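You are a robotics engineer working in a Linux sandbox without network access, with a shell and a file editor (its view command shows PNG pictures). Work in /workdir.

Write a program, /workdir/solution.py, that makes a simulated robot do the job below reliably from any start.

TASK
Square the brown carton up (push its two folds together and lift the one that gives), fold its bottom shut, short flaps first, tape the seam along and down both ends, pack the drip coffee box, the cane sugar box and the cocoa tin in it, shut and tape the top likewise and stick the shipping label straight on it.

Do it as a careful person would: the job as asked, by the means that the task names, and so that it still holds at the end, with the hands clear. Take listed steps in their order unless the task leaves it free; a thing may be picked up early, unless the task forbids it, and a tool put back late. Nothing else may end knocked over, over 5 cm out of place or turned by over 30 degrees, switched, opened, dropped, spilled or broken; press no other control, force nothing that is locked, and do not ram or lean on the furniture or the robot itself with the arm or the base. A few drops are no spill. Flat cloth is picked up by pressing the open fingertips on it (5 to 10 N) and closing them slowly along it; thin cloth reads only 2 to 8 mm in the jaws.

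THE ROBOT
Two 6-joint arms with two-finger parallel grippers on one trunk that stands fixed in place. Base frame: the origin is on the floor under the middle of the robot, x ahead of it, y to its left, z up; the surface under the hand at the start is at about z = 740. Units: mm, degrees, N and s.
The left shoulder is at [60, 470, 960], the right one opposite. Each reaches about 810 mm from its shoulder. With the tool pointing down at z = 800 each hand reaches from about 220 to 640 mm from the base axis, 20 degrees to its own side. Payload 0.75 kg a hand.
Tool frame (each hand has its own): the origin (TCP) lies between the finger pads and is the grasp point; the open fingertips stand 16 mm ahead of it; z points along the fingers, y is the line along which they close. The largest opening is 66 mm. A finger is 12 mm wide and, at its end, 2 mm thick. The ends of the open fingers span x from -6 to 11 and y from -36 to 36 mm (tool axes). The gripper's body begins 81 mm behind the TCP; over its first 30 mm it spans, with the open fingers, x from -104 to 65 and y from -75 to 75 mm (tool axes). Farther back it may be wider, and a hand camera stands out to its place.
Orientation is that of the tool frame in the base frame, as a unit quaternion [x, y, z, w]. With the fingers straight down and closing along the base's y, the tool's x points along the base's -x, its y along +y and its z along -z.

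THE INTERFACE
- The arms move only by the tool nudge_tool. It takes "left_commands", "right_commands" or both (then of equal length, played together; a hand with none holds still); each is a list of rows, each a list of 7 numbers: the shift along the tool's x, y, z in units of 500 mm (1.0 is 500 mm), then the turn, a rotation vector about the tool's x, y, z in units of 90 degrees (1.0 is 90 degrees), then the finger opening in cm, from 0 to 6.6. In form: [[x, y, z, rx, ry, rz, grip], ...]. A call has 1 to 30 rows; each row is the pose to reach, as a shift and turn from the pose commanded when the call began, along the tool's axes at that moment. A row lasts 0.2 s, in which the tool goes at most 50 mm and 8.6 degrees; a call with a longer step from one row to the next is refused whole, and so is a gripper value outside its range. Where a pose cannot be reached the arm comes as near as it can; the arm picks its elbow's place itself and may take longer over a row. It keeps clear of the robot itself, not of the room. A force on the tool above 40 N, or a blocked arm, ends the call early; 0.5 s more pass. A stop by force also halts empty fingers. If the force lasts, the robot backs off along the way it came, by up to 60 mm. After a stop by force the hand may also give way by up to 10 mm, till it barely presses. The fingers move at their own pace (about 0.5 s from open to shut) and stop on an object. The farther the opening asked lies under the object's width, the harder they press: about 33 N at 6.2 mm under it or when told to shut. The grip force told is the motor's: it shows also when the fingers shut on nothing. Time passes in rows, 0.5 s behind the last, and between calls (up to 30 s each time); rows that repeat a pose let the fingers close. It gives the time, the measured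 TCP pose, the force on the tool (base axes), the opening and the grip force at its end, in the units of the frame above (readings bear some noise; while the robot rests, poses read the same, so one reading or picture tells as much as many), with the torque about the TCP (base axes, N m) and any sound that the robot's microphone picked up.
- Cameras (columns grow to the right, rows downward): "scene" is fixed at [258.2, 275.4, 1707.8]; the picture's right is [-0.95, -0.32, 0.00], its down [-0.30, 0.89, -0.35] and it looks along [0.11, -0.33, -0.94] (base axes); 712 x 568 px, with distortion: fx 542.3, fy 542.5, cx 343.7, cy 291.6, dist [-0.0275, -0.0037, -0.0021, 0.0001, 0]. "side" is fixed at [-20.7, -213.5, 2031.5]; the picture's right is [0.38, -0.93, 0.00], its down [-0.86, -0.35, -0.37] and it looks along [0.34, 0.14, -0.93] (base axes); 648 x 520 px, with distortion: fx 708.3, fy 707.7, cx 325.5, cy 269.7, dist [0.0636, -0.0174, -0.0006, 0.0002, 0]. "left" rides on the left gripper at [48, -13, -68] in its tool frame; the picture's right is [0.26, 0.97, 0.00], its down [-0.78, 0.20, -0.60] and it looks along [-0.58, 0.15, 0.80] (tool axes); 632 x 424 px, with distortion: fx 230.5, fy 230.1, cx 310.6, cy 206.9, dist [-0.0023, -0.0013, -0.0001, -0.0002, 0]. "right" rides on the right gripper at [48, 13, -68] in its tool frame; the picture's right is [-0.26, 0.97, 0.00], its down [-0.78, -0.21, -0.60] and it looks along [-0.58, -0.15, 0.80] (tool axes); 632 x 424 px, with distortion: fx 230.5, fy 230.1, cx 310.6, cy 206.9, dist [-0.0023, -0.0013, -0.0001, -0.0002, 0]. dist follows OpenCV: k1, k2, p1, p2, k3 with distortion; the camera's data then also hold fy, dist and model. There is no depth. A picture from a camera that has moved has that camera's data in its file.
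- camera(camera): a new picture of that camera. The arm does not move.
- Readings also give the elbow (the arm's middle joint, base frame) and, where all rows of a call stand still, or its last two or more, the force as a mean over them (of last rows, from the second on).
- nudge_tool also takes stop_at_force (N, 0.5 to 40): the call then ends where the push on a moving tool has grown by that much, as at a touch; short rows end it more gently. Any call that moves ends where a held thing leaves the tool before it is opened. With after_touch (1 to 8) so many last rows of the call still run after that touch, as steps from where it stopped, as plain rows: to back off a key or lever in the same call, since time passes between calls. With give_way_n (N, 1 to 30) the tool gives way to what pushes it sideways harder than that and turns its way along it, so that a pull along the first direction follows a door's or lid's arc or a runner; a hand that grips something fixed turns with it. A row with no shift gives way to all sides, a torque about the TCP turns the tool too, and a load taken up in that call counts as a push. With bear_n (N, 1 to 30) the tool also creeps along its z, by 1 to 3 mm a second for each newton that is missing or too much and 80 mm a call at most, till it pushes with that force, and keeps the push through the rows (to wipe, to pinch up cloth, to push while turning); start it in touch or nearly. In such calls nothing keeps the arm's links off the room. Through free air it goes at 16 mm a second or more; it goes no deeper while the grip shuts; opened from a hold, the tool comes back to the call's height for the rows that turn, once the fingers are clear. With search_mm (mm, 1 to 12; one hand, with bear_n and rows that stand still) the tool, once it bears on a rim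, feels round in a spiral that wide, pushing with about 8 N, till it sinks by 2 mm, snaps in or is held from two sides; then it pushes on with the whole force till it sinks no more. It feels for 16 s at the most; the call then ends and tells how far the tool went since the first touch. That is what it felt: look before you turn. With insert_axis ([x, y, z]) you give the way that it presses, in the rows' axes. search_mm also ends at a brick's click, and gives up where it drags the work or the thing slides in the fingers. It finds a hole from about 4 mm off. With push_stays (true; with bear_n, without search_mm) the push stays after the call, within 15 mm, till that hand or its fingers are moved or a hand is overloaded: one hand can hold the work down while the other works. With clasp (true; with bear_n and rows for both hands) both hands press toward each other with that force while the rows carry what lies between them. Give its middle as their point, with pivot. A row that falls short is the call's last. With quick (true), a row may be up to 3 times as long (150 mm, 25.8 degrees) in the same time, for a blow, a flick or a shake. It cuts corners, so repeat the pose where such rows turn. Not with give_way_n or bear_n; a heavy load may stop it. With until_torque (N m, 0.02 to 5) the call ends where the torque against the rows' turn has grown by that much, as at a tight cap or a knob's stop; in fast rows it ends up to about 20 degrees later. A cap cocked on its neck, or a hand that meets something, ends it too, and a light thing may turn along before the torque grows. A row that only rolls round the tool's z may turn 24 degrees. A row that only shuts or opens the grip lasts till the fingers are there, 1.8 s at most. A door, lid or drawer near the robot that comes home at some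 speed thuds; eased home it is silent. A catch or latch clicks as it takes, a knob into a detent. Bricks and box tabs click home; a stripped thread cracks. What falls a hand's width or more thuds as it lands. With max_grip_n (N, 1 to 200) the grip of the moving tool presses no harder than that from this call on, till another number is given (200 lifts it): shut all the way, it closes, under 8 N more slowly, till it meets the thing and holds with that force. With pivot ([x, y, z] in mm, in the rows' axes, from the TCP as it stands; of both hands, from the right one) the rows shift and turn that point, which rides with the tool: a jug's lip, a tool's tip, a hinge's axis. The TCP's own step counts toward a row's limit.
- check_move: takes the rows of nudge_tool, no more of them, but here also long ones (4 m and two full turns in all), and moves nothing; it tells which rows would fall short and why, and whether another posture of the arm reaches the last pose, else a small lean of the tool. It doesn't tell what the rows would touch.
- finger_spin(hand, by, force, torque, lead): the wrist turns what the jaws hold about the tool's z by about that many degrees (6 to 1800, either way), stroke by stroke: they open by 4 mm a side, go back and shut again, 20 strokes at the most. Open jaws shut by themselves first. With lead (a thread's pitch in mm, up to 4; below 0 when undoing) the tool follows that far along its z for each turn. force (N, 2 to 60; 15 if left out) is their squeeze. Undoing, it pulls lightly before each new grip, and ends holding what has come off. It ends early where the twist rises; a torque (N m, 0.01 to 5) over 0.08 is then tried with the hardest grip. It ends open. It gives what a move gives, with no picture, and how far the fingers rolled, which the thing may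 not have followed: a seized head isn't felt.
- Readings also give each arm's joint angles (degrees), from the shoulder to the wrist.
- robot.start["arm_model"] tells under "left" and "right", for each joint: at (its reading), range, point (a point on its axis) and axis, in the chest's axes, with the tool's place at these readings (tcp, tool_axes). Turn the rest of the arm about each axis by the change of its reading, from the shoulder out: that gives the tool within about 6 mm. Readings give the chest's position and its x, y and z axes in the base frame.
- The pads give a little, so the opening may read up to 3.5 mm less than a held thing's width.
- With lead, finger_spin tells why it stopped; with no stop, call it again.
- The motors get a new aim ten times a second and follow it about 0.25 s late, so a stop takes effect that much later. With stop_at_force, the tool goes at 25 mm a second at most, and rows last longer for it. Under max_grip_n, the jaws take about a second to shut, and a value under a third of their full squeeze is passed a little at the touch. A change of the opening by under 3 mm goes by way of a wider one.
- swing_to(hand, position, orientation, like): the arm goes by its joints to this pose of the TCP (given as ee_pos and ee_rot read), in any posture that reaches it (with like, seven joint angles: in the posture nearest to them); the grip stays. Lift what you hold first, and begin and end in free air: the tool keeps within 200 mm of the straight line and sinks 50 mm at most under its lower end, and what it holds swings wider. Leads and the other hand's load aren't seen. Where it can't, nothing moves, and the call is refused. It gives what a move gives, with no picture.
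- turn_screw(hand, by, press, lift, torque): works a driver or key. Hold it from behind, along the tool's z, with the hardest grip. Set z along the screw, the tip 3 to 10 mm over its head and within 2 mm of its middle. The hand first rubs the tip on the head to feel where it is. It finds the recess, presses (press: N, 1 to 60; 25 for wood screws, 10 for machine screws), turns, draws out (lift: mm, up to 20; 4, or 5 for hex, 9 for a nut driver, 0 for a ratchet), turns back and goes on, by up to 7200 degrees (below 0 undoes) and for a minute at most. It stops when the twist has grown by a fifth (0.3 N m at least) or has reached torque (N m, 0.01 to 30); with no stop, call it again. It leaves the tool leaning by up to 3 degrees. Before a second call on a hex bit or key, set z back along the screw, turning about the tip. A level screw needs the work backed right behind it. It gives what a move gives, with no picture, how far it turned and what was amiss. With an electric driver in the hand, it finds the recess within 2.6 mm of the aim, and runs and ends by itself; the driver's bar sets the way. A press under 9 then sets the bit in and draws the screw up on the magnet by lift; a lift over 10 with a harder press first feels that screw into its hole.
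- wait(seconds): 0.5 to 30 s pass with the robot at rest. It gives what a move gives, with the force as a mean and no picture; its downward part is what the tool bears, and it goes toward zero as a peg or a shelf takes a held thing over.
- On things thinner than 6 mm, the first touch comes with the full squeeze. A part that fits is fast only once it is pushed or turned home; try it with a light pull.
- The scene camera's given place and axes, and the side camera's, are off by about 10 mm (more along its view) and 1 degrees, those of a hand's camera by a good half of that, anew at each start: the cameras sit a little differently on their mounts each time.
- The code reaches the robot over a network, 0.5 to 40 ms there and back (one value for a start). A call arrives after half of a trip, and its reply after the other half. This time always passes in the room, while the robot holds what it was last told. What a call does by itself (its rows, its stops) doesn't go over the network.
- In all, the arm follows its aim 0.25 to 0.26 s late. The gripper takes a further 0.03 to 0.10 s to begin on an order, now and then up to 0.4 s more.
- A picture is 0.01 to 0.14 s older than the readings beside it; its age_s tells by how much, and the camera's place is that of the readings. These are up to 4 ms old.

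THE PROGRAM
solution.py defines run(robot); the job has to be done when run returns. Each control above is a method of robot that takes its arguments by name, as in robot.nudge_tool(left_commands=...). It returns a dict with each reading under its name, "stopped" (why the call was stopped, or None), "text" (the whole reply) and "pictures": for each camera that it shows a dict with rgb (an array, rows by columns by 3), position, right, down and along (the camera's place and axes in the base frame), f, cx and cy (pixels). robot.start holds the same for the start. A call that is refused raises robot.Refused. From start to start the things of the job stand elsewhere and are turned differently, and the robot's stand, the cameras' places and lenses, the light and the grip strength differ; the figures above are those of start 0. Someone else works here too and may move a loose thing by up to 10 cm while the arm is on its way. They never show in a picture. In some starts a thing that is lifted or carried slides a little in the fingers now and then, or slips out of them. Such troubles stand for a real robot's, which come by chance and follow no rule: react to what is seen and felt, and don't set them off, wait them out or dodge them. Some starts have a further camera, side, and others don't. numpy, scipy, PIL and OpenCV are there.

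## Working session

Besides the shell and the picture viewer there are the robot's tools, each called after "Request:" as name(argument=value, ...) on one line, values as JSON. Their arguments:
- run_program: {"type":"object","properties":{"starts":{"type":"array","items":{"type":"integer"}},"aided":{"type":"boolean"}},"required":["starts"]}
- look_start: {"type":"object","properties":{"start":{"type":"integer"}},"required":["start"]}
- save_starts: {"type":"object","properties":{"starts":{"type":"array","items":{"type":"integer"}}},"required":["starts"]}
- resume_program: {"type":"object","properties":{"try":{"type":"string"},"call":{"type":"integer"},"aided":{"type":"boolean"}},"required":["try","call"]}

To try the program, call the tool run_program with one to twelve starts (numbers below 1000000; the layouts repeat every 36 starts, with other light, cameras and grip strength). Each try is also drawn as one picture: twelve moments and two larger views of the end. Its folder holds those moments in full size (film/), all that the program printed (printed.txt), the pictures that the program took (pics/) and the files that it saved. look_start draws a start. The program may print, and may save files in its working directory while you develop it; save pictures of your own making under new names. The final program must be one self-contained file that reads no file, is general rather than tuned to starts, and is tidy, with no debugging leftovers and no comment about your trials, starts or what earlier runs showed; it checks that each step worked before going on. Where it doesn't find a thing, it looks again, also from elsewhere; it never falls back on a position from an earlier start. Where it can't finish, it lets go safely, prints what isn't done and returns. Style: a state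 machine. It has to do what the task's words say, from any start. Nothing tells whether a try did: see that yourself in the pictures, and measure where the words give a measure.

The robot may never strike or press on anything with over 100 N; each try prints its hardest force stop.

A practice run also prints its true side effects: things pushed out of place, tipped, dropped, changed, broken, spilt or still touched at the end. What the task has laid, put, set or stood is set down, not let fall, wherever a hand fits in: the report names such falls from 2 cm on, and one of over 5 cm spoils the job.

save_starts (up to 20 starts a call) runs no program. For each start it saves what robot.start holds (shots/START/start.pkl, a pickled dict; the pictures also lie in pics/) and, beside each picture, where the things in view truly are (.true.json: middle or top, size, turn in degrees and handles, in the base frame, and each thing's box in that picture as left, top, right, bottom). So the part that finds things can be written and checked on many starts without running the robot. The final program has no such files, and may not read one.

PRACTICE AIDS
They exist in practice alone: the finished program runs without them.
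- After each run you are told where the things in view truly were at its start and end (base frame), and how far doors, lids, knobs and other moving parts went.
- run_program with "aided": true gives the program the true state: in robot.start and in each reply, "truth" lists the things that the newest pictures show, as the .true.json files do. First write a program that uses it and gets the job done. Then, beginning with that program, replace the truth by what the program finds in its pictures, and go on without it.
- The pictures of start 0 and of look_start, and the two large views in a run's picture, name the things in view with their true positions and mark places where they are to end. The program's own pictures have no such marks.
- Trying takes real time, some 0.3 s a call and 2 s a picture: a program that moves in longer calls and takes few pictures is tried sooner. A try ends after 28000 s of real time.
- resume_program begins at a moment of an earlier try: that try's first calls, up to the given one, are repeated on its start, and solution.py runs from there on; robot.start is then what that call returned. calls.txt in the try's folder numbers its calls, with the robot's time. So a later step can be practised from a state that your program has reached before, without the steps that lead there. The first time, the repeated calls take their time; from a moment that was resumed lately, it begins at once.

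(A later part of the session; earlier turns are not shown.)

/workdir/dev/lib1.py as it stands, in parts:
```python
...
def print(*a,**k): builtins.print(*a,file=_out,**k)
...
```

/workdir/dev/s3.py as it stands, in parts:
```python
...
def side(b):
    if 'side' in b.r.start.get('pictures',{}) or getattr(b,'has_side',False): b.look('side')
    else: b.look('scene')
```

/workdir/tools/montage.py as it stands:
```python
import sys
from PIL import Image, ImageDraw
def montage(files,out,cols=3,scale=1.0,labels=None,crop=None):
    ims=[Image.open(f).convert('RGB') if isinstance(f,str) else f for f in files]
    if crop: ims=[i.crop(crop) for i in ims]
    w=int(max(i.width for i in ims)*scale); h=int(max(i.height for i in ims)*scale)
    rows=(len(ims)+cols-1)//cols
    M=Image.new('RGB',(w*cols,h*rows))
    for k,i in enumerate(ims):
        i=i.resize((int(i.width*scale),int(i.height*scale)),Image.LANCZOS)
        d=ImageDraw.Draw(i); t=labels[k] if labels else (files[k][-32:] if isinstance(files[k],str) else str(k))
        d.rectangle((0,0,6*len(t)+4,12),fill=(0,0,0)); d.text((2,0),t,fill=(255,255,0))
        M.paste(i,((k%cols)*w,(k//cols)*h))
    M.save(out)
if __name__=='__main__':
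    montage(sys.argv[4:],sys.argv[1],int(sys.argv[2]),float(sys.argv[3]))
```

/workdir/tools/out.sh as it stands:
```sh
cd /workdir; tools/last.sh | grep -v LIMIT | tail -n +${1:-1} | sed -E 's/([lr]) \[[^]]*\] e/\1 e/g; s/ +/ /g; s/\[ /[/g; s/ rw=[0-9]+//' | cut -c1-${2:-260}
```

```bash
cd /workdir; tools/out.sh 1 150; cat dev/s1.py dev/s2.py dev/s3.py dev/s4.py dev/e14.py
```

```text
19:30:02
== runs/038_start120
[366.4 -60. 866. ] -53.51170513842469 -54.54669734731903
 <> [304 -105 866] -53.0 90 bbf=52 btf=-1 fbf=52 ftf=2 lbf=88 lw=89 rbf=88
[75] hold l e[-0.3 -0.2 0.6] F[3 -5 0] r e[1.1 0.4 -1. ] F[4 2 0] <> [304 -105 866] -53.0 90 bbf=52 btf=-1 fbf=52 ftf=2 lbf=88 lw=89 rbf=88
[76] hold l e[-1.7 -0.9 1.7] F[1 0 6] r e[1.2 0.3 -0.6] F[4 1 0] <> [305 -105 866] -54.0 90 bbf=65 fbf=68 ftf=1 lbf=88 lw=89 rbf=88
[77] hold l e[-3. -4.1 11.1] F[-4 6 19] r e[1.1 0.3 -0.5] F[4 1 0] <> [305 -106 866] -53.0 90 bbf=89 fbf=90 ftf=2 lbf=90 lw=89 rbf=90
[367.2 -62.1 866. ] -53.51170513842469 -53.47569195180396
table at 739.9003197097036
[91] rolled l e[-2.3 -4.7 11.1] F[-3 4 18] r e[-3.3 2.8 -3.6] F[1 1 0] <> [305 -107 866] -53.0 90 bbf=89 fbf=90 ftf=2 lbf=90 lw=89 rbf=90
[92] lift l e[-2.3 -4.7 11.1] F[-3 5 18] r e[-3.8 3.8 -4.2] F[-2 1 -8] <> [305 -107 866] -53.0 90 bbf=89 fbf=90 ftf=2 lbf=90 lw=89 rbf=90
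[93] lift l e[-2.3 -4.8 11.2] F[-4 5 19] r e[0.3 -0.2 -1.8] F[0 1 -7] <> [305 -107 866] -53.0 90 bbf=89 fbf=90 ftf=2 lbf=90 lw=89 rbf=90
 lift h [-31.3 -12.1 -5.1] pivot 3.5 inplane -5.7 21.8 23.8
 gun roller [529.7 -430.8 860.1] tcp in gun [-202.2 23.9 -3.2] turn [0.1 -3.5 4.7] 21.8 []
96 before true -168 -57 v 5 psi 144 est -155 -62 want -156 -60 145 0 0 M -0.26 pry 0.0
 gun before roller [473.3 -192.7 862.1] tcp in gun [-187.2 23. -5.9] turn [0.2 -6.6 3.6] 21.8 []
99 touch true -121 -62 v -0 psi 145 est -121 -62 want -120 -60 145 2 0 M -0.39 pry 0.0
100 try true -121 -50 v -2 psi 146 est -120 -51 want -120 -52 145 2 -1 M -0.43 pry 0.0
101 back true -121 -58 v -3 psi 145 est -120 -58 want -120 -60 145 2 0 M -0.29 pry 0.0
102 try true -121 -50 v -4 psi 145 est -120 -52 want -120 -52 145 3 -1 M -0.65 pry -0.3
103 back true -121 -56 v -1 psi 145 est -120 -56 want -120 -60 145 3 0 M -0.42 pry -0.3
104 try true -120 -51 v -3 psi 145 est -120 -52 want -120 -52 145 4 -1 M -0.66 pry -0.5
105 back true -120 -59 v 0 psi 145 est -120 -59 want -120 -60 145 4 0 M -0.40 pry -0.5
106 try true -121 -56 v -4 psi 144 est -119 -52 want -120 -52 145 5 -1 M -0.71 pry -0.5
107 back true -121 -62 v 0 psi 144 est -118 -58 want -120 -60 145 5 0 M -0.43 pry -0.5
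108 try true -121 -58 v -3 psi 143 est -117 -51 want -120 -52 145 6 -1 M -0.81 pry -0.5
109 back true -121 -65 v -3 psi 143 est -117 -58 want -120 -60 145 6 0 M -0.46 pry -0.5
110 try true -121 -62 v -3 psi 142 est -117 -53 want -120 -52 145 7 -1 M -0.76 pry -1.0
111 back true -120 -65 v 1 psi 143 est -116 -57 want -120 -60 145 7 0 M -0.56 pry -1.0
112 up true -121 -58 v 2 psi 142 est -116 -47 want -120 -48 145 6 -2 M -0.61 pry -1.3
113 up true -121 -45 v 1 psi 142 est -116 -34 want -120 -36 145 6 -2 M -0.56 pry -1.3
114 up true -121 -32 v 0 psi 142 est -116 -22 want -120 -24 145 6 -2 M -0.78 pry -1.3 rip
115 up true -121 -17 v -0 psi 143 est -116 -8 want -120 -12 145 6 -2 M -0.64 pry -1.3 rip
116 up true -121 -4 v 2 psi 143 est -116 6 want -120 0 145 6 -2 M -0.50 pry -1.3
117 up true -112 9 v 0 psi 143 est -108 16 want -120 12 145 6 -2 M -0.27 pry -2.1
118 on top true -94 13 v -2 psi 128 est -96 16 want -100 12 125 0 2 M 0.23 pry -0.0
119 upright true -90 12 v 2 psi 96 est -100 24 want -100 12 92 0 3 M 0.33 pry -0.0 rip
120 press true -92 12 v -1 psi 95 est -101 12 want -100 12 92 0 5 M 0.33 pry -0.0
122 run true -31 13 v 0 psi 96 est -43 12 want -45 12 92 1 5 M 0.25 pry -0.0 rip
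123 half true -6 12 v -1 psi 96 est -18 11 want -20 12 92 1 5 M 0.24 pry -0.0 rip
 <left off> [300 -102 866] -56.0 90 bbf=90 btf=1 fbf=90 lbf=90 lw=89 rbf=90
[127] pin l e[-1.6 -5.3 10.3] F[-1 1 21] r e[-3.3 3. -0.6] F[0 -2 -1] <> [300 -102 866] -56.0 90 bbf=90 btf=1 fbf=90 lbf=90 lw=89 rbf=90
128 run true 84 12 v 4 psi 84 est 74 15 want 70 12 80 1 5 M 0.12 pry -0.0 rip rip
129 edge true 90 12 v 4 psi 83 est 80 12 want 78 12 80 1 5 M 0.07 pry -0.0
130 edge true 95 12 v 3 psi 83 est 87 12 want 86 12 80 1 5 M 0.05 pry -0.0 rip
131 edge true 104 12 v 3 psi 83 est 95 12 want 94 12 80 1 5 M 0.07 pry -0.0
132 edge true 120 4 v -6 psi 83 est 112 4 want 102 12 80 1 5 M 0.42 pry -0.0
133 lift true 121 24 v 3 psi 83 est 116 24 want 117 22 80 0 0 M 0.14 pry -0.0
134 lean true 84 14 v 7 psi 31 est 96 23 want 95 22 28 0 0 M 0.47 pry 0.0 snap
135 touch true 82 12 v 7 psi 30 est 97 18 want 95 12 28 0 2 M -0.37 pry 0.0 rip
136 over true 120 4 v 8 psi 29 est 133 5 want 130 -6 28 0 0 M -0.05 pry 0.0 rip
137 wall true 119 5 v 8 psi 31 est 132 7 want 120 -6 28 -2 0 M 0.41 pry 0.0
138 press true 118 5 v 8 psi 29 est 120 7 want 120 -6 28 -5 0 M 0.30 pry 0.0
139 press true 118 5 v 8 psi 29 est 120 7 want 120 -6 28 -5 0 M 0.25 pry 0.0
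140 down true 118 7 v 6 psi 25 est 125 -0 want 120 -30 28 -5 1 M -0.63 pry -0.0
141 down true 119 6 v 5 psi 18 est 128 -6 want 120 -54 28 -5 1 M -0.82 pry -5.5
142 press true 121 2 v 5 psi 33 est 120 -1 want 120 2 28 -5 0 M 0.29 pry -0.0
143 press true 108 12 v 6 psi 29 est 108 10 want 120 2 28 -5 0 M 0.34 pry -0.0
144 down true 92 12 v 7 psi 20 est 99 -1 want 120 -30 28 -5 1 M -0.92 pry -2.3
145 down true 82 13 v 4 psi 12 est 91 -6 want 120 -54 28 -5 1 M -1.27 pry -10.2 rip
147 cut true 79 11 v 3 psi 21 est 89 -6 want 120 -54 34 -5 1 M -1.56 pry -14.8
148 cut true 76 12 v 4 psi 28 est 83 0 want 120 -54 40 -5 1 M -2.05 pry -19.0
149 cut true 75 12 v 4 psi 37 est 79 4 want 120 -54 46 -5 1 M -2.18 pry -21.6
150 cut true 78 12 v 7 psi 45 est 77 7 want 120 -54 52 -5 1 M -2.31 pry -23.2
151 cut true 81 12 v 9 psi 53 est 80 7 want 120 -54 58 -5 1 M -2.02 pry -23.2
152 cut true 83 12 v 9 psi 60 est 81 6 want 120 -54 64 -5 1 M -1.80 pry -23.2
153 away true 257 -54 v 20 psi 91 est 236 -61 want 160 -55 64 0 0 M 0.12 pry -0.0 rip snap
154 away true 198 65 v 22 psi 74 est 181 62 want 180 60 70 0 0 M 0.19 pry -0.0
 <> [302 -101 866] -56.0 90 bbf=90 btf=2 fbf=90 lbf=90 lw=89 rbf=90
calls 161 t 241.9
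def toggle(b,f=22):
    pr,pl=geom(b); L,R=b.L,b.R; u=unit((pr-pl)*V(1,1,0)); hd=math.degrees(math.atan2(u[1],u[0]))
    z=land(b,list(SH),[(pl-12*u)[:2],(pr+22*u)[:2]],[pitched(hd,68),pitched(hd+180,58)])
    b.play(L.to(V(*L.P[:2],z['left']-3)),R.to(V(*R.P[:2],z['right']+3)))
    b.play(L.by(6*u,n=3),R.by(-24*u,step=6))
    b.play(L.line(F=f*u),R.line(F=-f*u)); b.show('full',end=''); cstate(b)
    b.by('right',(0,0,24),step=4); b.show('',end=''); cstate(b)
    return u,hd,z
def overbend(b,u,hd,z,top=135,amax=35):
    L,R=b.L,b.R; L.tip=R.tip=V(-5,0,16); th0=ang(b)
    H=L.P*V(1,1,0)+u*211+Z*(z['left']+3.5-1)
    def pose(th,al,pl,pr,f):
        ca,sa=cs(al); cb,sb=cs(th-al); A=H+210*(-u*ca+Z*sa); B=H+150*(u*cb+Z*sb); d=unit(B-A); e=1+3*min(th,90)/90
        return way(L,A-e*d,pitched(hd,pl),F=f*d),way(R,B+e*d,pitched(hd+180,pr),F=-f*d)
    I=np.interp
    ths=np.arange(th0+4,top+1,4.); path=[pose(t,I(t,[50,top],[0,amax]),I(t,[15,60,top],[68,45,15]),I(t,[30,top],[58,30]),I(t,[10,25,45,90,135],[17,12,10,5,4])) for t in ths]
    for i in range(0,len(path),5):
        b.play(*map(list,zip(*path[i:i+5]))); b.show('%.0f'%ths[i:i+5][-1],end=''); cstate(b)
    b.wait(5)
    ths=np.arange(top-4,89,-4.); path=[pose(t,I(t,[94,top],[0,amax]),I(t,[100,top],[42,15]),30,I(t,[90,135],[0,4])) for t in ths]
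    for i in range(0,len(path),6):
        b.play(*map(list,zip(*path[i:i+6]))); b.show('%.0f'%ths[i:i+6][-1],end=''); cstate(b)
    b.play(L.by(-40*u+25*Z,F=(0,0,0),step=10),R.by(50*u,F=(0,0,0),step=10)); cstate(b,'free')
def tube(b):
    """centre of the carton and axes: u along the front wall to the right, w toward the bottom flaps"""
    T=b.T; p=V(*T['brown carton back wall']['pivot']); q=V(*T['brown carton left wall']['pivot']); u=unit(p-q)
    a=V(*T['brown carton left wall']['axis']); c=V(*T['brown carton left wall']['centre'])+u*106.7
    return c,u,unit(a)
def clasp(b,c,u,r0,p0=30,f=7):
    L,R=b.L,b.R; L.tip=R.tip=V(0,0,16); hd=math.degrees(math.atan2(u[1],u[0]))
    RL,RR=pitched(hd,p0,r0),pitched(hd+180,p0,-r0)
    b.play(L.to(c-u*150,RL,g=66),R.to(c+u*150,RR,g=66))
    b.play(L.to(c-u*110,step=12),R.to(c+u*110,step=12)); b.play(L.line(F=f*u),R.line(F=-f*u)); b.show('clasp',end=''); cstate(b)
def carry(b,keys,f=7):
    """keys: (centre, heading, roll, pitch)"""
    L,R=b.L,b.R; P=[]
    for a,e in zip(keys,keys[1:]):
        n=math.ceil(max(np.linalg.norm(e[0]-a[0])/20,*[abs(e[k]-a[k])/5 for k in(1,2,3)],1))
        for k in range(1,n+1):
            c,hd,r,p=[x+(y-x)*k/n for x,y in zip(a,e)]; u=V(*cs(hd),0); tilt=p*math.cos(math.radians(r))
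            P.append((way(L,c-110*u,pitched(hd,0,r)@rot(Y,tilt),F=f*u),way(R,c+110*u,pitched(hd+180,0,-r)@rot(Y,tilt),F=-f*u)))
    b.play(*map(list,zip(*P))); b.show('carry',end=''); cstate(b)
def letgo(b,u):
    L,R=b.L,b.R; b.play(L.line(F=(0,0,0))+L.by(-35*u,F=(0,0,0),step=12),R.line(F=(0,0,0))+R.by(35*u,F=(0,0,0),step=12)); cstate(b,'free')
def frame(b):
    """centre, u (along the long walls), v (front to back), w (toward the bottom flaps)"""
    T=b.T; p=V(*T['brown carton back wall']['pivot']); q=V(*T['brown carton left wall']['pivot']); u=unit(p-q)
    w=unit(V(*T['brown carton left wall']['axis'])); v=unit(q-V(*T['brown carton left wall']['centre'])-1.75*u)
    return (p+q)/2-75*v,u,v,w
def head(u): return math.degrees(math.atan2(u[1],u[0]))
def clasp2(b,c,hd,r0,p0,f,g,ro=0,e=108):
    L,R=b.L,b.R; L.tip=R.tip=V(0,0,16); u=V(*cs(hd),0); tilt=p0*math.cos(math.radians(r0))
    RL,RR=pitched(hd,0,r0)@rot(Y,tilt),pitched(hd+180,0,-r0)@rot(Y,tilt)@rot(Z,ro)
    b.play(L.to(c-u*150,RL,g=g),R.to(c+u*150,RR,g=g))
    b.play(L.to(c-u*e,step=12),R.to(c+u*e,step=12)); b.play(L.line(F=f*u),R.line(F=-f*u)); b.show('clasp',end=''); cstate(b)
def carry2(b,keys,f,ro=0,e=108):
    L,R=b.L,b.R; P=[]
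    for a,z in zip(keys,keys[1:]):
        n=math.ceil(max(np.linalg.norm(z[0]-a[0])/20,*[abs(z[k]-a[k])/5 for k in(1,2,3)],1))
        for k in range(1,n+1):
            c,hd,r,p=[x+(y-x)*k/n for x,y in zip(a,z)]; u=V(*cs(hd),0); tilt=p*math.cos(math.radians(r))
            P.append((way(L,c-e*u,pitched(hd,0,r)@rot(Y,tilt),F=f*u),way(R,c+e*u,pitched(hd+180,0,-r)@rot(Y,tilt)@rot(Z,ro),F=-f*u)))
    b.play(*map(list,zip(*P))); b.show('carry',end=''); cstate(b)
I=np.interp
def shortflaps(b,c,u,zh,reps,r=50,g=66):
    L,R=b.L,b.R; L.tip=R.tip=V(0,0,16); hd=head(u)
    def pose(th,off=0,f=3):
        co,si=cs(th); p=I(th,[0,90,140,165],[30,45,66,85]); out=[]
        for a,sg,h,ro in((L,-1,hd,-180),(R,1,hd+180,180)):
            n=sg*u*co+Z*si; P=c*V(1,1,0)+sg*u*(106.7-r*si)+Z*(zh+r*co)+n*(4+off)
            out.append(way(a,P,pitched(h,p,ro),g,-f*n))
        return out
    s=pose(0,40,0)
    b.play(L.by(-u*20)+L.line(*s[0],frm=(L.p-u*20,L.R,L.g,L.F)),R.by(u*20)+R.line(*s[1],frm=(R.p+u*20,R.R,R.g,R.F)))
    s=pose(0,3,0); b.play(L.line(*s[0],step=12),R.line(*s[1],step=12)); b.show('at',end=''); cstate(b)
    th=0
    for top,dwell in reps:
        b.play(*map(list,zip(*[pose(t,0,min(4,t/15)) for t in np.linspace(th+5,top,int((top-th)/7))]))); b.show('%.0f'%top,end=''); cstate(b)
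        if th==0: b.look('side')
        for k in range(0,dwell,30): b.wait(min(30,dwell-k))
        cstate(b,'held %d'%dwell); th=60
        b.play(*map(list,zip(*[pose(t,0,0) for t in np.arange(top-10,th-1,-10)]))); cstate(b,'free'); b.wait(10); cstate(b,'10s')
    b.play(L.by(50*Z-30*u),R.by(50*Z+30*u)); cstate(b,'free')
def longflaps(b,c,u,zh,r=55,press=10):
    L,R=b.L,b.R; L.tip=R.tip=V(0,0,16); hd=head(u); v=-np.cross(Z,u); c=c*V(1,1,0)+zh*Z
    def pose(th,off=0,f=3):
        co,si=cs(th); out=[]
        for a,sg,h,ro in((L,1,hd,-180),(R,-1,hd+180,180)):
            n=sg*v*co+Z*si; P=c+sg*v*(76.7-r*si)+Z*r*co+n*(4+off)+sg*u*I(th,[20,80],[10,-18])
            out.append(way(a,P,pitched(h+I(th,[0,60],[5,0]),38,ro),0,-f*n))
        return out
    s=pose(0,25,0); up=[(x[0]+Z*35,*x[1:]) for x in s]
    b.play(L.line(*up[0]),R.line(*up[1])); b.play(L.line(*s[0]),R.line(*s[1])); b.show('at',end=''); cstate(b)
    s=pose(0,8,0); b.play(L.line(*s[0],step=12),R.line(*s[1],step=12)); b.show('at',end=''); cstate(b)
    ths=list(np.arange(7.5,91,7.5))
    for i in range(0,len(ths),3):
        b.play(*map(list,zip(*[pose(t,I(t,[0,30],[8,0]),min(4,t/10)) for t in ths[i:i+3]]))); b.show('%.0f'%ths[i:i+3][-1],end=''); cstate(b)
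    b.play(right=R.line(F=-8*Z)); b.look('side'); b.wait(3); cstate(b)
    b.play(L.to(c+v*55+Z*75-u*20,F=(0,0,0))); cstate(b,'left off')
    b.play(L.to(c+v*28+Z*75-u*55,g=66)); b.play(L.to(c+v*28+Z*40-u*55,step=12)); b.play(L.to(c+Z*5-u*55,step=8)); b.play(L.line(F=-press*Z)); b.show('hold',end=''); cstate(b)
    b.play(right=R.by(50*Z+40*u,F=(0,0,0))); b.show('hold',end=''); cstate(b)
def arc(a,c,n,half,zh,r,heading,pitch,roll,ths,f=0,off=0):
    """waypoints of a tip on the outer face of the flap that lies toward n from the middle c"""
    out=[]
    for th,f,off in np.broadcast(ths,f,off):
        co,si=cs(th); m=n*co+Z*si; P=c*V(1,1,0)+n*(half-r*si)+Z*(zh+r*co)+m*(3+off)
        out.append(way(a,P,pitched(heading(th,P),pitch(th),roll),0,-f*m))
    return out
def raised(w,d): return (w[0]+d,*w[1:])
def inplane(h): return lambda t,P:head(P-SH[h])
def trace(b,l,r,i,j): return b.play(b.L.line(*l[i],step=15)+l[i+1:j],b.R.line(*r[i],step=15)+r[i+1:j])
def shortflaps(b,c,u,zh,top=152,r=48):
    L,R=b.L,b.R; L.tip=R.tip=V(0,0,16); hd=head(u); pitch=lambda t:I(t,[0,90,150],[28,45,75])
    ths=np.r_[0,0,np.linspace(5,top,20),np.arange(top-10,79,-10)]; f=np.minimum(5,ths/15)*(np.arange(len(ths))<22); off=np.r_[35,3,ths[2:]*0]
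    l,r=arc(L,c,-u,106.7,zh,r,inplane('left'),pitch,0,ths,f,off),arc(R,c,u,106.7,zh,r,lambda t,P:hd+180-I(t,[60,130],[20,5]),pitch,180,ths,f,off)
    enter(b,[[raised(l[0],70*Z)]+l],[[raised(r[0],70*Z)]+r])
    trace(b,l,r,0,1); trace(b,l,r,1,2); b.show('at',end=''); cstate(b)
    for i in range(2,22,5): trace(b,l,r,i,i+5); b.show('%.0f'%ths[i+4],end=''); cstate(b)
    b.wait(10); cstate(b,'held')
    trace(b,l,r,22,99); b.play(L.by(80*Z-40*u),R.by(80*Z+40*u)); cstate(b,'free')
def fork(a,c,u,zh,ths,f,off,side,r=55,g=32):
    """the flap to the left of u stands between the fingers; side 1 pushes it in, -1 out"""
    a.tip=V(0,side*g/2,16); v=np.cross(Z,u); out=[]
    for th,f,off in np.broadcast(ths,f,off):
        co,si=cs(th); m=side*(v*co+Z*si); P=c*V(1,1,0)+v*(76.7-r*si)+Z*(zh+r*co)+m*2+v*side*off-22*u
        if side>0 and th<0: P=P+v*(75-r)*-si
        hd=head(P-SH['left']) if a.h=='left' else head(u)-12
        out.append(way(a,P,pitched(hd,I(th,[20,70],[58,42]),I(th,[20,60],[0,-45])),g,-f*m))
    return out
def splay(b,c,u,zh,top=-72):
    ths=np.r_[0,np.linspace(0,top,11),np.linspace(top+10,-25,4)]; f=np.minimum(3,-ths/12)*(np.arange(16)<12); off=np.r_[14,ths[1:]*0]
    P=[fork(a,c,s*u,zh,ths,f,off,-1) for a,s in((b.L,1),(b.R,-1))]
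    l,r=enter(b,*[[[raised(p[0],60*Z)]+p+[raised(p[-1],70*Z)]] for p in P])
    for i in(0,1,2): trace(b,l,r,i,i+1)
    b.show('at',end=''); cstate(b); trace(b,l,r,3,8); b.show('',end=''); cstate(b); trace(b,l,r,8,13); b.show('',end=''); cstate(b); b.wait(5)
    trace(b,l,r,13,17); trace(b,l,r,17,18); cstate(b,'free')
def longflaps(b,c,u,zh,th0=-33,press=10):
    L,R=b.L,b.R; v=np.cross(Z,u); top=c*V(1,1,0)+zh*Z
    ths=np.r_[th0,np.linspace(th0,90,17)]; f=np.minimum(4.5,(ths-th0)/10); off=np.r_[15,ths[1:]*0]
    P=[fork(a,c,s*u,zh,ths,f,off,1) for a,s in((b.L,1),(b.R,-1))]
    l,r=enter(b,*[[[raised(p[0],60*Z)]+p] for p in P])
    for i in(0,1,2): trace(b,l,r,i,i+1)
    b.show('at',end=''); cstate(b)
    for i in range(3,19,4): trace(b,l,r,i,i+4); b.show('%.0f'%ths[i+2],end=''); cstate(b)
    b.play(L.line(F=-5*Z),R.line(F=-8*Z)); b.wait(3); cstate(b)
    L.tip=V(0,33,16); b.play(L.to(top+v*40+Z*22-u*30,g=66,F=(0,0,0),step=8)); cstate(b,'left off')
    b.play(L.to(top+v*33+Z*15-u*35,pitched(head(top-SH['left']),42,0),step=8)); L.tip=V(0,0,16)
    b.play(L.to(top+Z*5-u*35,step=8)); b.play(L.line(F=-press*Z)); b.show('hold',end=''); cstate(b)
    b.play(right=R.by(70*Z+30*u,F=(0,0,0))); b.show('hold',end=''); cstate(b)
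def clasp_path(b,keys,f,e=108,cross=45):
    """keys: (centre, heading, roll, pitch)"""
    P=[]
    for a,z in zip(keys,keys[1:]):
        n=math.ceil(max(np.linalg.norm(z[0]-a[0])/20,*[abs(z[k]-a[k])/5 for k in(1,2,3)],1))
        for k in range(len(P)>0,n+1):
            c,hd,r,p=[x+(y-x)*k/n for x,y in zip(a,z)]; u=V(*cs(hd),0)
            P.append([way(A,c-s*e*u,pitched(hd+90-90*s,0,s*r+cross)@rot(Y,p*1.414*cs(s*r+cross)[0]),66,s*f*u) for A,s in((b.L,1),(b.R,-1))])
    return list(map(list,zip(*P)))
def turnover(b,keys,f=15):
    L,R=b.L,b.R; L.tip=R.tip=V(0,0,16); u0=V(*cs(keys[0][1]),0); u1=V(*cs(keys[-1][1]),0); c=[[],[]]
    free=lambda w,d:(w[0]+d,w[1],66,np.zeros(3)); best=-1e9
    for cross in(45,-45):
        c=[[[free(p[0],s*45*u0+70*Z),free(p[0],s*42*u0),free(p[0],0),*p,free(p[-1],0),free(p[-1],s*35*u1),free(p[-1],s*45*u1+200*Z)]] for p,s in zip(clasp_path(b,keys,f,cross=cross),(-1,1))]
        m=min(max([room(h,p[0],q) for q in iks(h,*p[0][0][:2])]+[-999]) for h,p in zip(SH,c)); print('cross',cross,m)
        if m>best: best,paths=m,c
    l,r=enter(b,*paths); n=len(l)
    for i in range(4): trace(b,l,r,i,i+1)
    b.show('clasp',end=''); cstate(b)
    for i in range(4,n-3,10): trace(b,l,r,i,min(i+10,n-3)); b.show('carry',end=''); cstate(b)
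    for i in range(n-3,n): trace(b,l,r,i,i+1)
    cstate(b,'free')
def pose(b,c,H):
    if DRY: return c,V(*cs(H),0)
    b.look('scene'); b.wait(.5); side(b); b.wait(.5); c,u,v,w=frame(b); assert abs(w[2])>.95; v=v*np.sign(np.cross(u,v)[2]); hd=(head(u)+head(v)-90)/2; print(c,head(u),head(v)-90)
    return c,V(*cs(hd),0)

def side(b):
    if 'side' in b.r.start.get('pictures',{}) or getattr(b,'has_side',False): b.look('side')
    else: b.look('scene')
class Box:
    def __init__(s,c,u,rim): s.c=V(c[0],c[1],rim); s.u=u; s.v=np.cross(Z,u)
    def at(s,u,v,z): return s.c+u*s.u+v*s.v+z*Z
def hand(a,P,tip,hd,pitch,roll,g,F=(0,0,0)):
    """pose with the tool's point tip at P; hd None: in the arm's own plane"""
    p=P
    for _ in range(3):
        R=pitched(head(p-SH[a.h]) if hd is None else hd,pitch,roll); p=P-R@tip
    return p,R,g,np.asarray(F,float)
def ends(b,B):
    return (b.L,-1,None),(b.R,1,head(B.u)+180-12)
def run2(b,l,r,i,j,tag=''):
    b.play(l and b.L.line(*l[i],step=15)+l[i+1:j],r and b.R.line(*r[i],step=15)+r[i+1:j]); b.show(tag,end=''); cstate(b)
def shut(b,B,top=114,r=48,p=31):
    P=[]
    for a,e,hd in ends(b,B):
        alt=[]
        for flip in(0,180):
            k=-1 if flip else 1; mid=V(0,0,16); a.tip=mid; out=-e*B.v
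            def short(th,off=0):
                co,si=cs(th); m=e*B.u*co+Z*si
                return hand(a,B.at(e*(106.7-r*si),0,r*co)+m*(3+off),mid,hd,I(th,[0,90,114],[28,40,48]),flip,40,-m*min(4,th/20)*(off==0))
            def fork(u,bi,zi,th,rr,pitch,fi,fo):
                """inner tip at (bi,zi), outer tip on the long flap"""
                co,si=cs(th); bo,zo=76.7-rr*si+2*co,3.5+rr*co+2*si; db,dn=bo-bi,(zo-zi)/cs(pitch)[0]
                return hand(a,B.at(e*u,-e*(bi+bo)/2,(zi+zo)/2),mid,hd,pitch,flip+math.degrees(math.atan2(dn,db)),np.clip(math.hypot(db,dn)-3,0,66),-fi*Z-fo*out)
            def inner(u,z,ro,fi=0,fo=0): return hand(a,B.at(e*u,-e*25,z),V(0,-k*34,16),hd,p,flip+ro,66,-fi*Z-fo*out)
            def keys(K): return [fork(*(V(*x)+(V(*y)-V(*x))*t)) for x,y in zip(K,K[1:]) for t in(1/3,2/3,1)]
            w=[raised(short(0,35),70*Z),short(0,35),short(0,3)]+[short(t) for t in np.linspace(5,top,14)]      #0..16
            w+=[short(t,1) for t in(105,90,75,60)]+[hand(a,B.at(e*140,0,50),mid,hd,p,flip,66)]                #17..21
            w+=[inner(140,50,10),inner(70,45,10),inner(70,20,10),inner(70,-3,15,2)]                           #22..25
            w+=[inner(70,-3,x,I(x,[30,78],[2,3.5]),I(x,[30,50,78],[0,2.8,3.6])) for x in np.linspace(21,78,11)]   #26..36
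            w+=keys([(53,25,-3,38,64,p,4,3.6),(56,22,-3,52,60,p,5,3.3),(58,18,-3,66,58,p,5,3)])                #37..42
            w+=[inner(70,-3,88,2,2),inner(100,20,85),inner(150,55,60),inner(150,110,0)]                        #43..46
            def long(th,off=0):
                co,si=cs(th); m=out*co+Z*si; rr=I(th,[30,90],[58,48])
                return hand(a,B.at(e*25,-e*(76.7-rr*si),3.5+rr*co)+m*(3+off),mid,hd,52,flip,0,-m*I(th,[25,60,90],[1,5.5,8])*(off==0))
            w+=[raised(long(25,25),50*Z),long(25,18)]+[long(t) for t in np.linspace(25,90,14)]+[long(90,20),long(90,70)]   #47,48,49..62,63,64
            alt.append(w)
        P.append(alt)
    l,r=enter(b,*P)
    for i,j,t in((0,1,''),(1,2,''),(2,3,'at'),(3,17,'short')): run2(b,l,r,i,j,t)
    b.wait(4)
    for i,j,t in((17,21,'back'),(21,22,''),(22,23,''),(23,24,'over'),(24,26,'down'),(26,31,'roll'),(31,37,'roll'),(37,40,'pinch'),(40,43,'pinch')): run2(b,l,r,i,j,t)
    b.wait(8)
    for i in range(43,49): run2(b,l,r,i,i+1,'out')
    for i,j in((49,53),(53,58),(58,63)): run2(b,l,r,i,j,'long')
    b.wait(8); run2(b,l,r,63,65,'free'); b.play(right=b.R.by(40*Z+100*B.u))
def straddle(b,B,f=10):
    a=b.L; k=lambda z,F=0:hand(a,B.at(-40,0,z),V(0,0,16),None,45,0,66,-F*Z)
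    for w in(k(75),k(35,2),k(6,f)): b.play(a.line(*w,step=8)); b.show('hold',end=''); cstate(b)
def run(robot):
    b=Bot(robot)
    try:
        u,hd,z=toggle(b)
        if ang(b)<6: return
        overbend(b,u,hd,z,135,40); side(b); b.wait(1); cstate(b)
        c,u,vv,w=frame(b); hd=head(u); print(c,u,vv,w)
        c2=V(390,-55,866.5); H=-56; b.things=[(c,hd,(125,127),895)]; b.play(b.L.by(-30*u+60*Z),b.R.by(30*u+60*Z))
        turnover(b,[(c+10*Z,hd,0,30),(c+105*Z,hd,0,10),((c+c2)/2*V(1,1,0)+915*Z,(hd+H)/2,-45,0),(c2+50*Z,H,-90,5),(c2-Z,H,-90,10)])
        c,u=pose(b,c2,H); b.things=[(c,head(u),(108,78),993)]
        shut(b,Box(c,u,913)); c,u=pose(b,c2,H); straddle(b,Box(c,u,913)); c,u=pose(b,c2,H)
        assert DRY or min(b.T[f'brown carton {s} bottom flap']['now'] for s in('front','back'))>80
        B=Box(c,u,912); b.things=[(B.c,head(u),(108,78),925)]
        gin=pick_gun(b); S=seam_path(B); a=b.R
        p,psi,n=S[0]; b.play(right=a.line(*held(p+n*40,gunaxes(-B.u,psi),gin))); gshow(b,'before'); gin=gunin(b,gin,'before'); hold_gun(a,gin)
        W=[held(p,gunaxes(-B.u,psi),gin,-n*(2+3*n[2])) for p,psi,n in S]
        b.play(right=a.line(*W[0][:3],step=8)); b.show('at wall',end=''); cstate(b); b.play(right=a.line(*W[0],n=4)); b.wait(1.5); b.show('press',end=''); cstate(b); gshow(b,'press'); gunin(b,gin)
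        if not DRY and b.last['right_finger_gap']<5: return
        for i,j in((1,6),(6,10),(10,16)):
            run2(b,None,W,i,j,'tape'); b.look('left'); side(b); b.wait(.5); gunin(b,gin)
    finally: finish(b)
```

```bash
cd /workdir; ls runs/038_start120/pics; python3 tools/montage.py view/a.png 3 0.8 $(ls runs/038_start120/pics/*.png | tail -6)
```

```text
091_scene.json
091_scene.png
093_scene.json
093_scene.png
098_scene.json
098_scene.png
100_scene.json
100_scene.png
116_right.json
116_right.png
120_right.json
120_right.png
147_left.json
147_left.png
174_side.json
174_side.png
184_side.json
184_side.png
190_left.json
190_left.png
191_scene.json
191_scene.png
```

View /workdir/view/a.png

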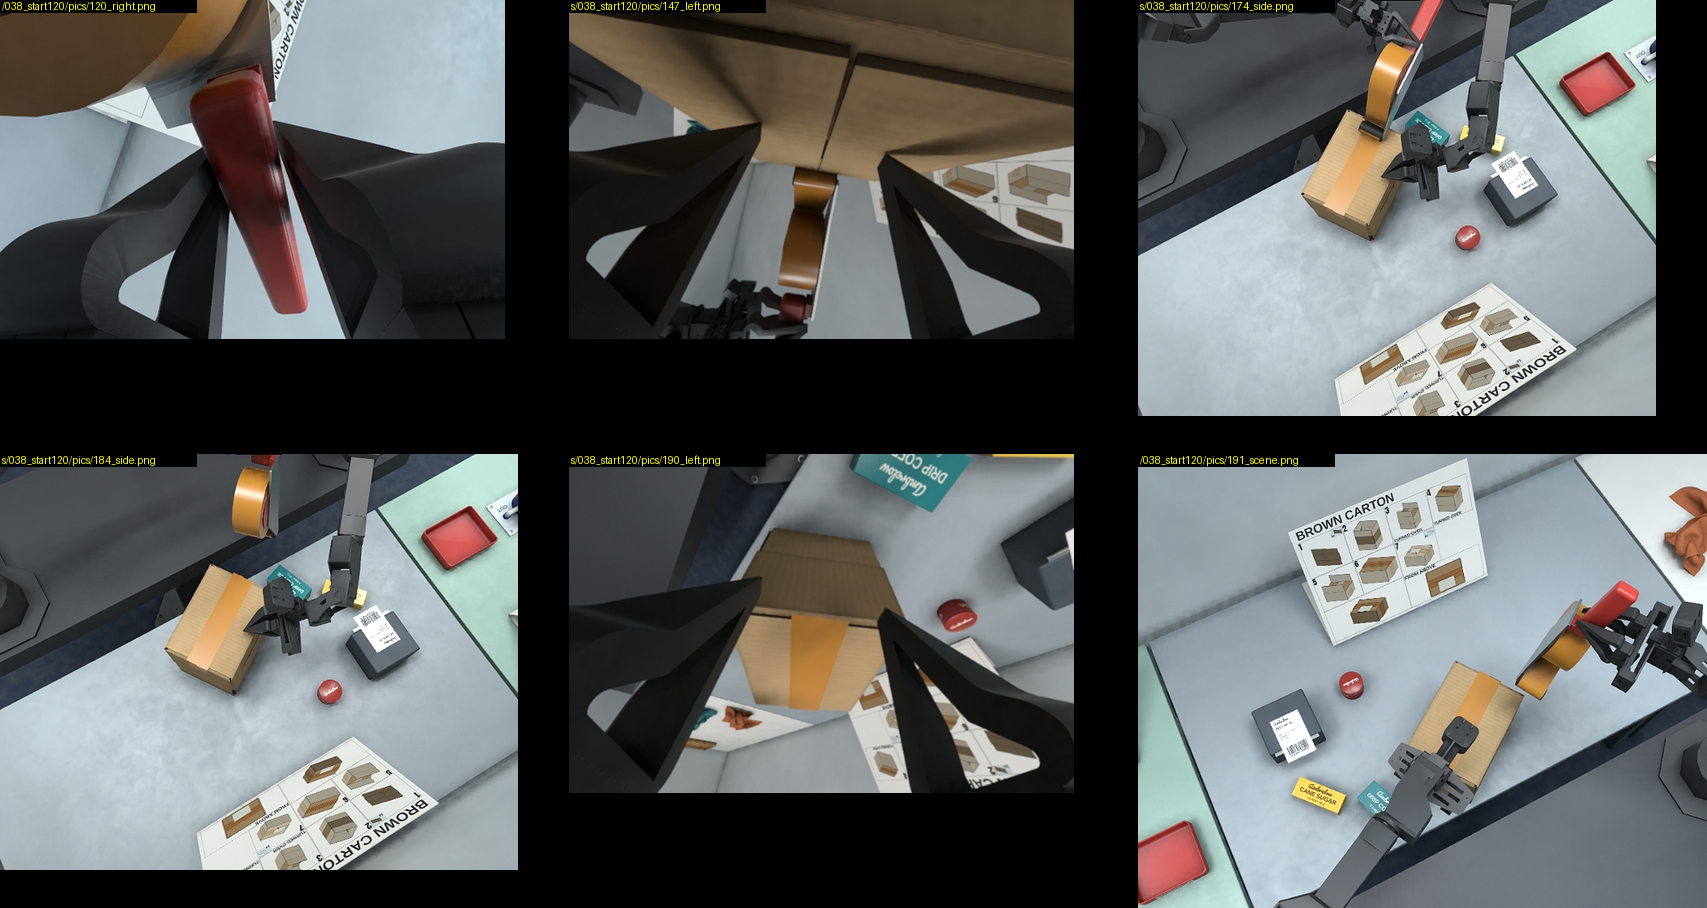

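```bash
cd /workdir; python3 - <<'E'
from PIL import Image
a=Image.open('runs/038_start120/pics/184_side.png').crop((180,110,400,330)).resize((660,660),Image.LANCZOS)
b=Image.open('runs/038_start120/pics/190_left.png').crop((190,80,440,330)).resize((660,660),Image.LANCZOS)
m=Image.new('RGB',(1320,660)); m.paste(a,(0,0)); m.paste(b,(660,0)); m.save('view/a.png')
E
ls runs/038_start120/ runs/038_start120/film
```

```text
runs/038_start120/:
calls.txt
film
film.png
log.pkl
out.txt
pics
printed.txt
solution.py

runs/038_start120/film:
00_125s.png
01_128s.png
02_135s.png
03_136s.png
04_153s.png
05_162s.png
06_181s.png
07_191s.png
08_213s.png
09_225s.png
10_242s.png
11_242s.png
```

View /workdir/view/a.png

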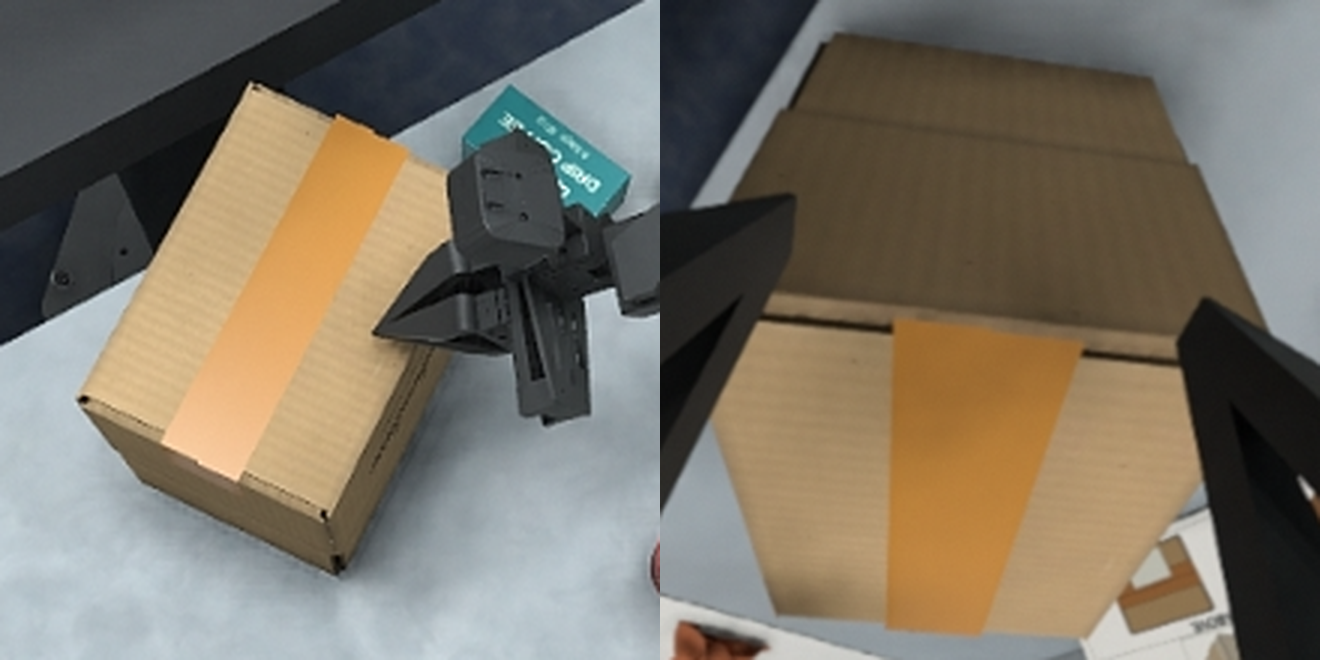

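View /workdir/runs/038_start120/film.png

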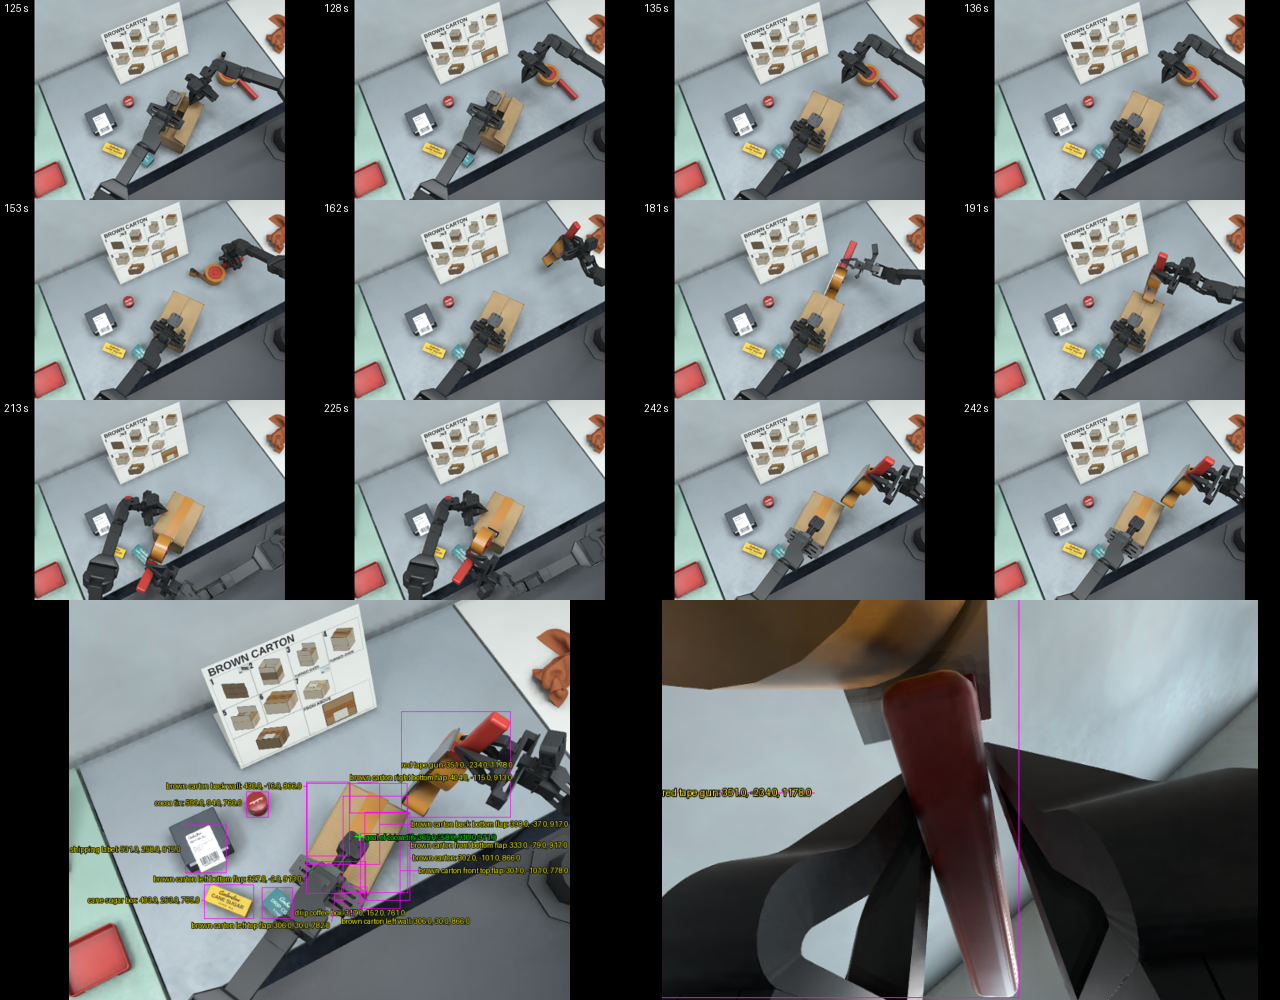

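```bash
cd /workdir; ls runs | tail -8; for r in 035_start120 036_start120 037_start120; do ls runs/$r/pics | grep png | tr '\n' ' '; echo; done; python3 - <<'E'
from PIL import Image
import numpy as np,glob
ims=[]
for f in [sorted(glob.glob(f'runs/{r}_start120/pics/*side.png'))[-1] for r in('035','036','037','038') if glob.glob(f'runs/{r}_start120/pics/*side.png')]:
    a=np.array(Image.open(f).convert('RGB').crop((190,220,340,320)).resize((750,500),Image.BICUBIC)).astype(float)
    ims.append(np.clip((a-50)*2.2,0,255).astype('uint8')); print(f)
while len(ims)<4: ims.append(ims[0]*0)
Image.fromarray(np.vstack([np.hstack(ims[:2]),np.hstack(ims[2:])])).save('view/a.png')
E
```

```text
033_start12
033_start120
033_start48
034_start12
035_start120
036_start120
037_start120
038_start120
090_scene.png 092_scene.png 097_scene.png 099_scene.png 115_right.png 119_right.png 125_side.png 127_side.png 129_side.png 130_scene.png 131_left.png 138_side.png 140_side.png 142_side.png 145_side.png 147_side.png 150_side.png 151_scene.png 
091_scene.png 093_scene.png 098_scene.png 100_scene.png 116_right.png 120_right.png 126_side.png 129_side.png 132_side.png 152_side.png 158_side.png 172_side.png 173_scene.png 178_left.png 
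091_scene.png 093_scene.png 098_scene.png 100_scene.png 117_right.png 120_right.png 132_side.png 144_side.png 149_side.png 156_side.png 171_side.png 176_left.png 177_scene.png 
runs/035_start120/pics/150_side.png
runs/036_start120/pics/172_side.png
runs/037_start120/pics/171_side.png
runs/038_start120/pics/184_side.png
```

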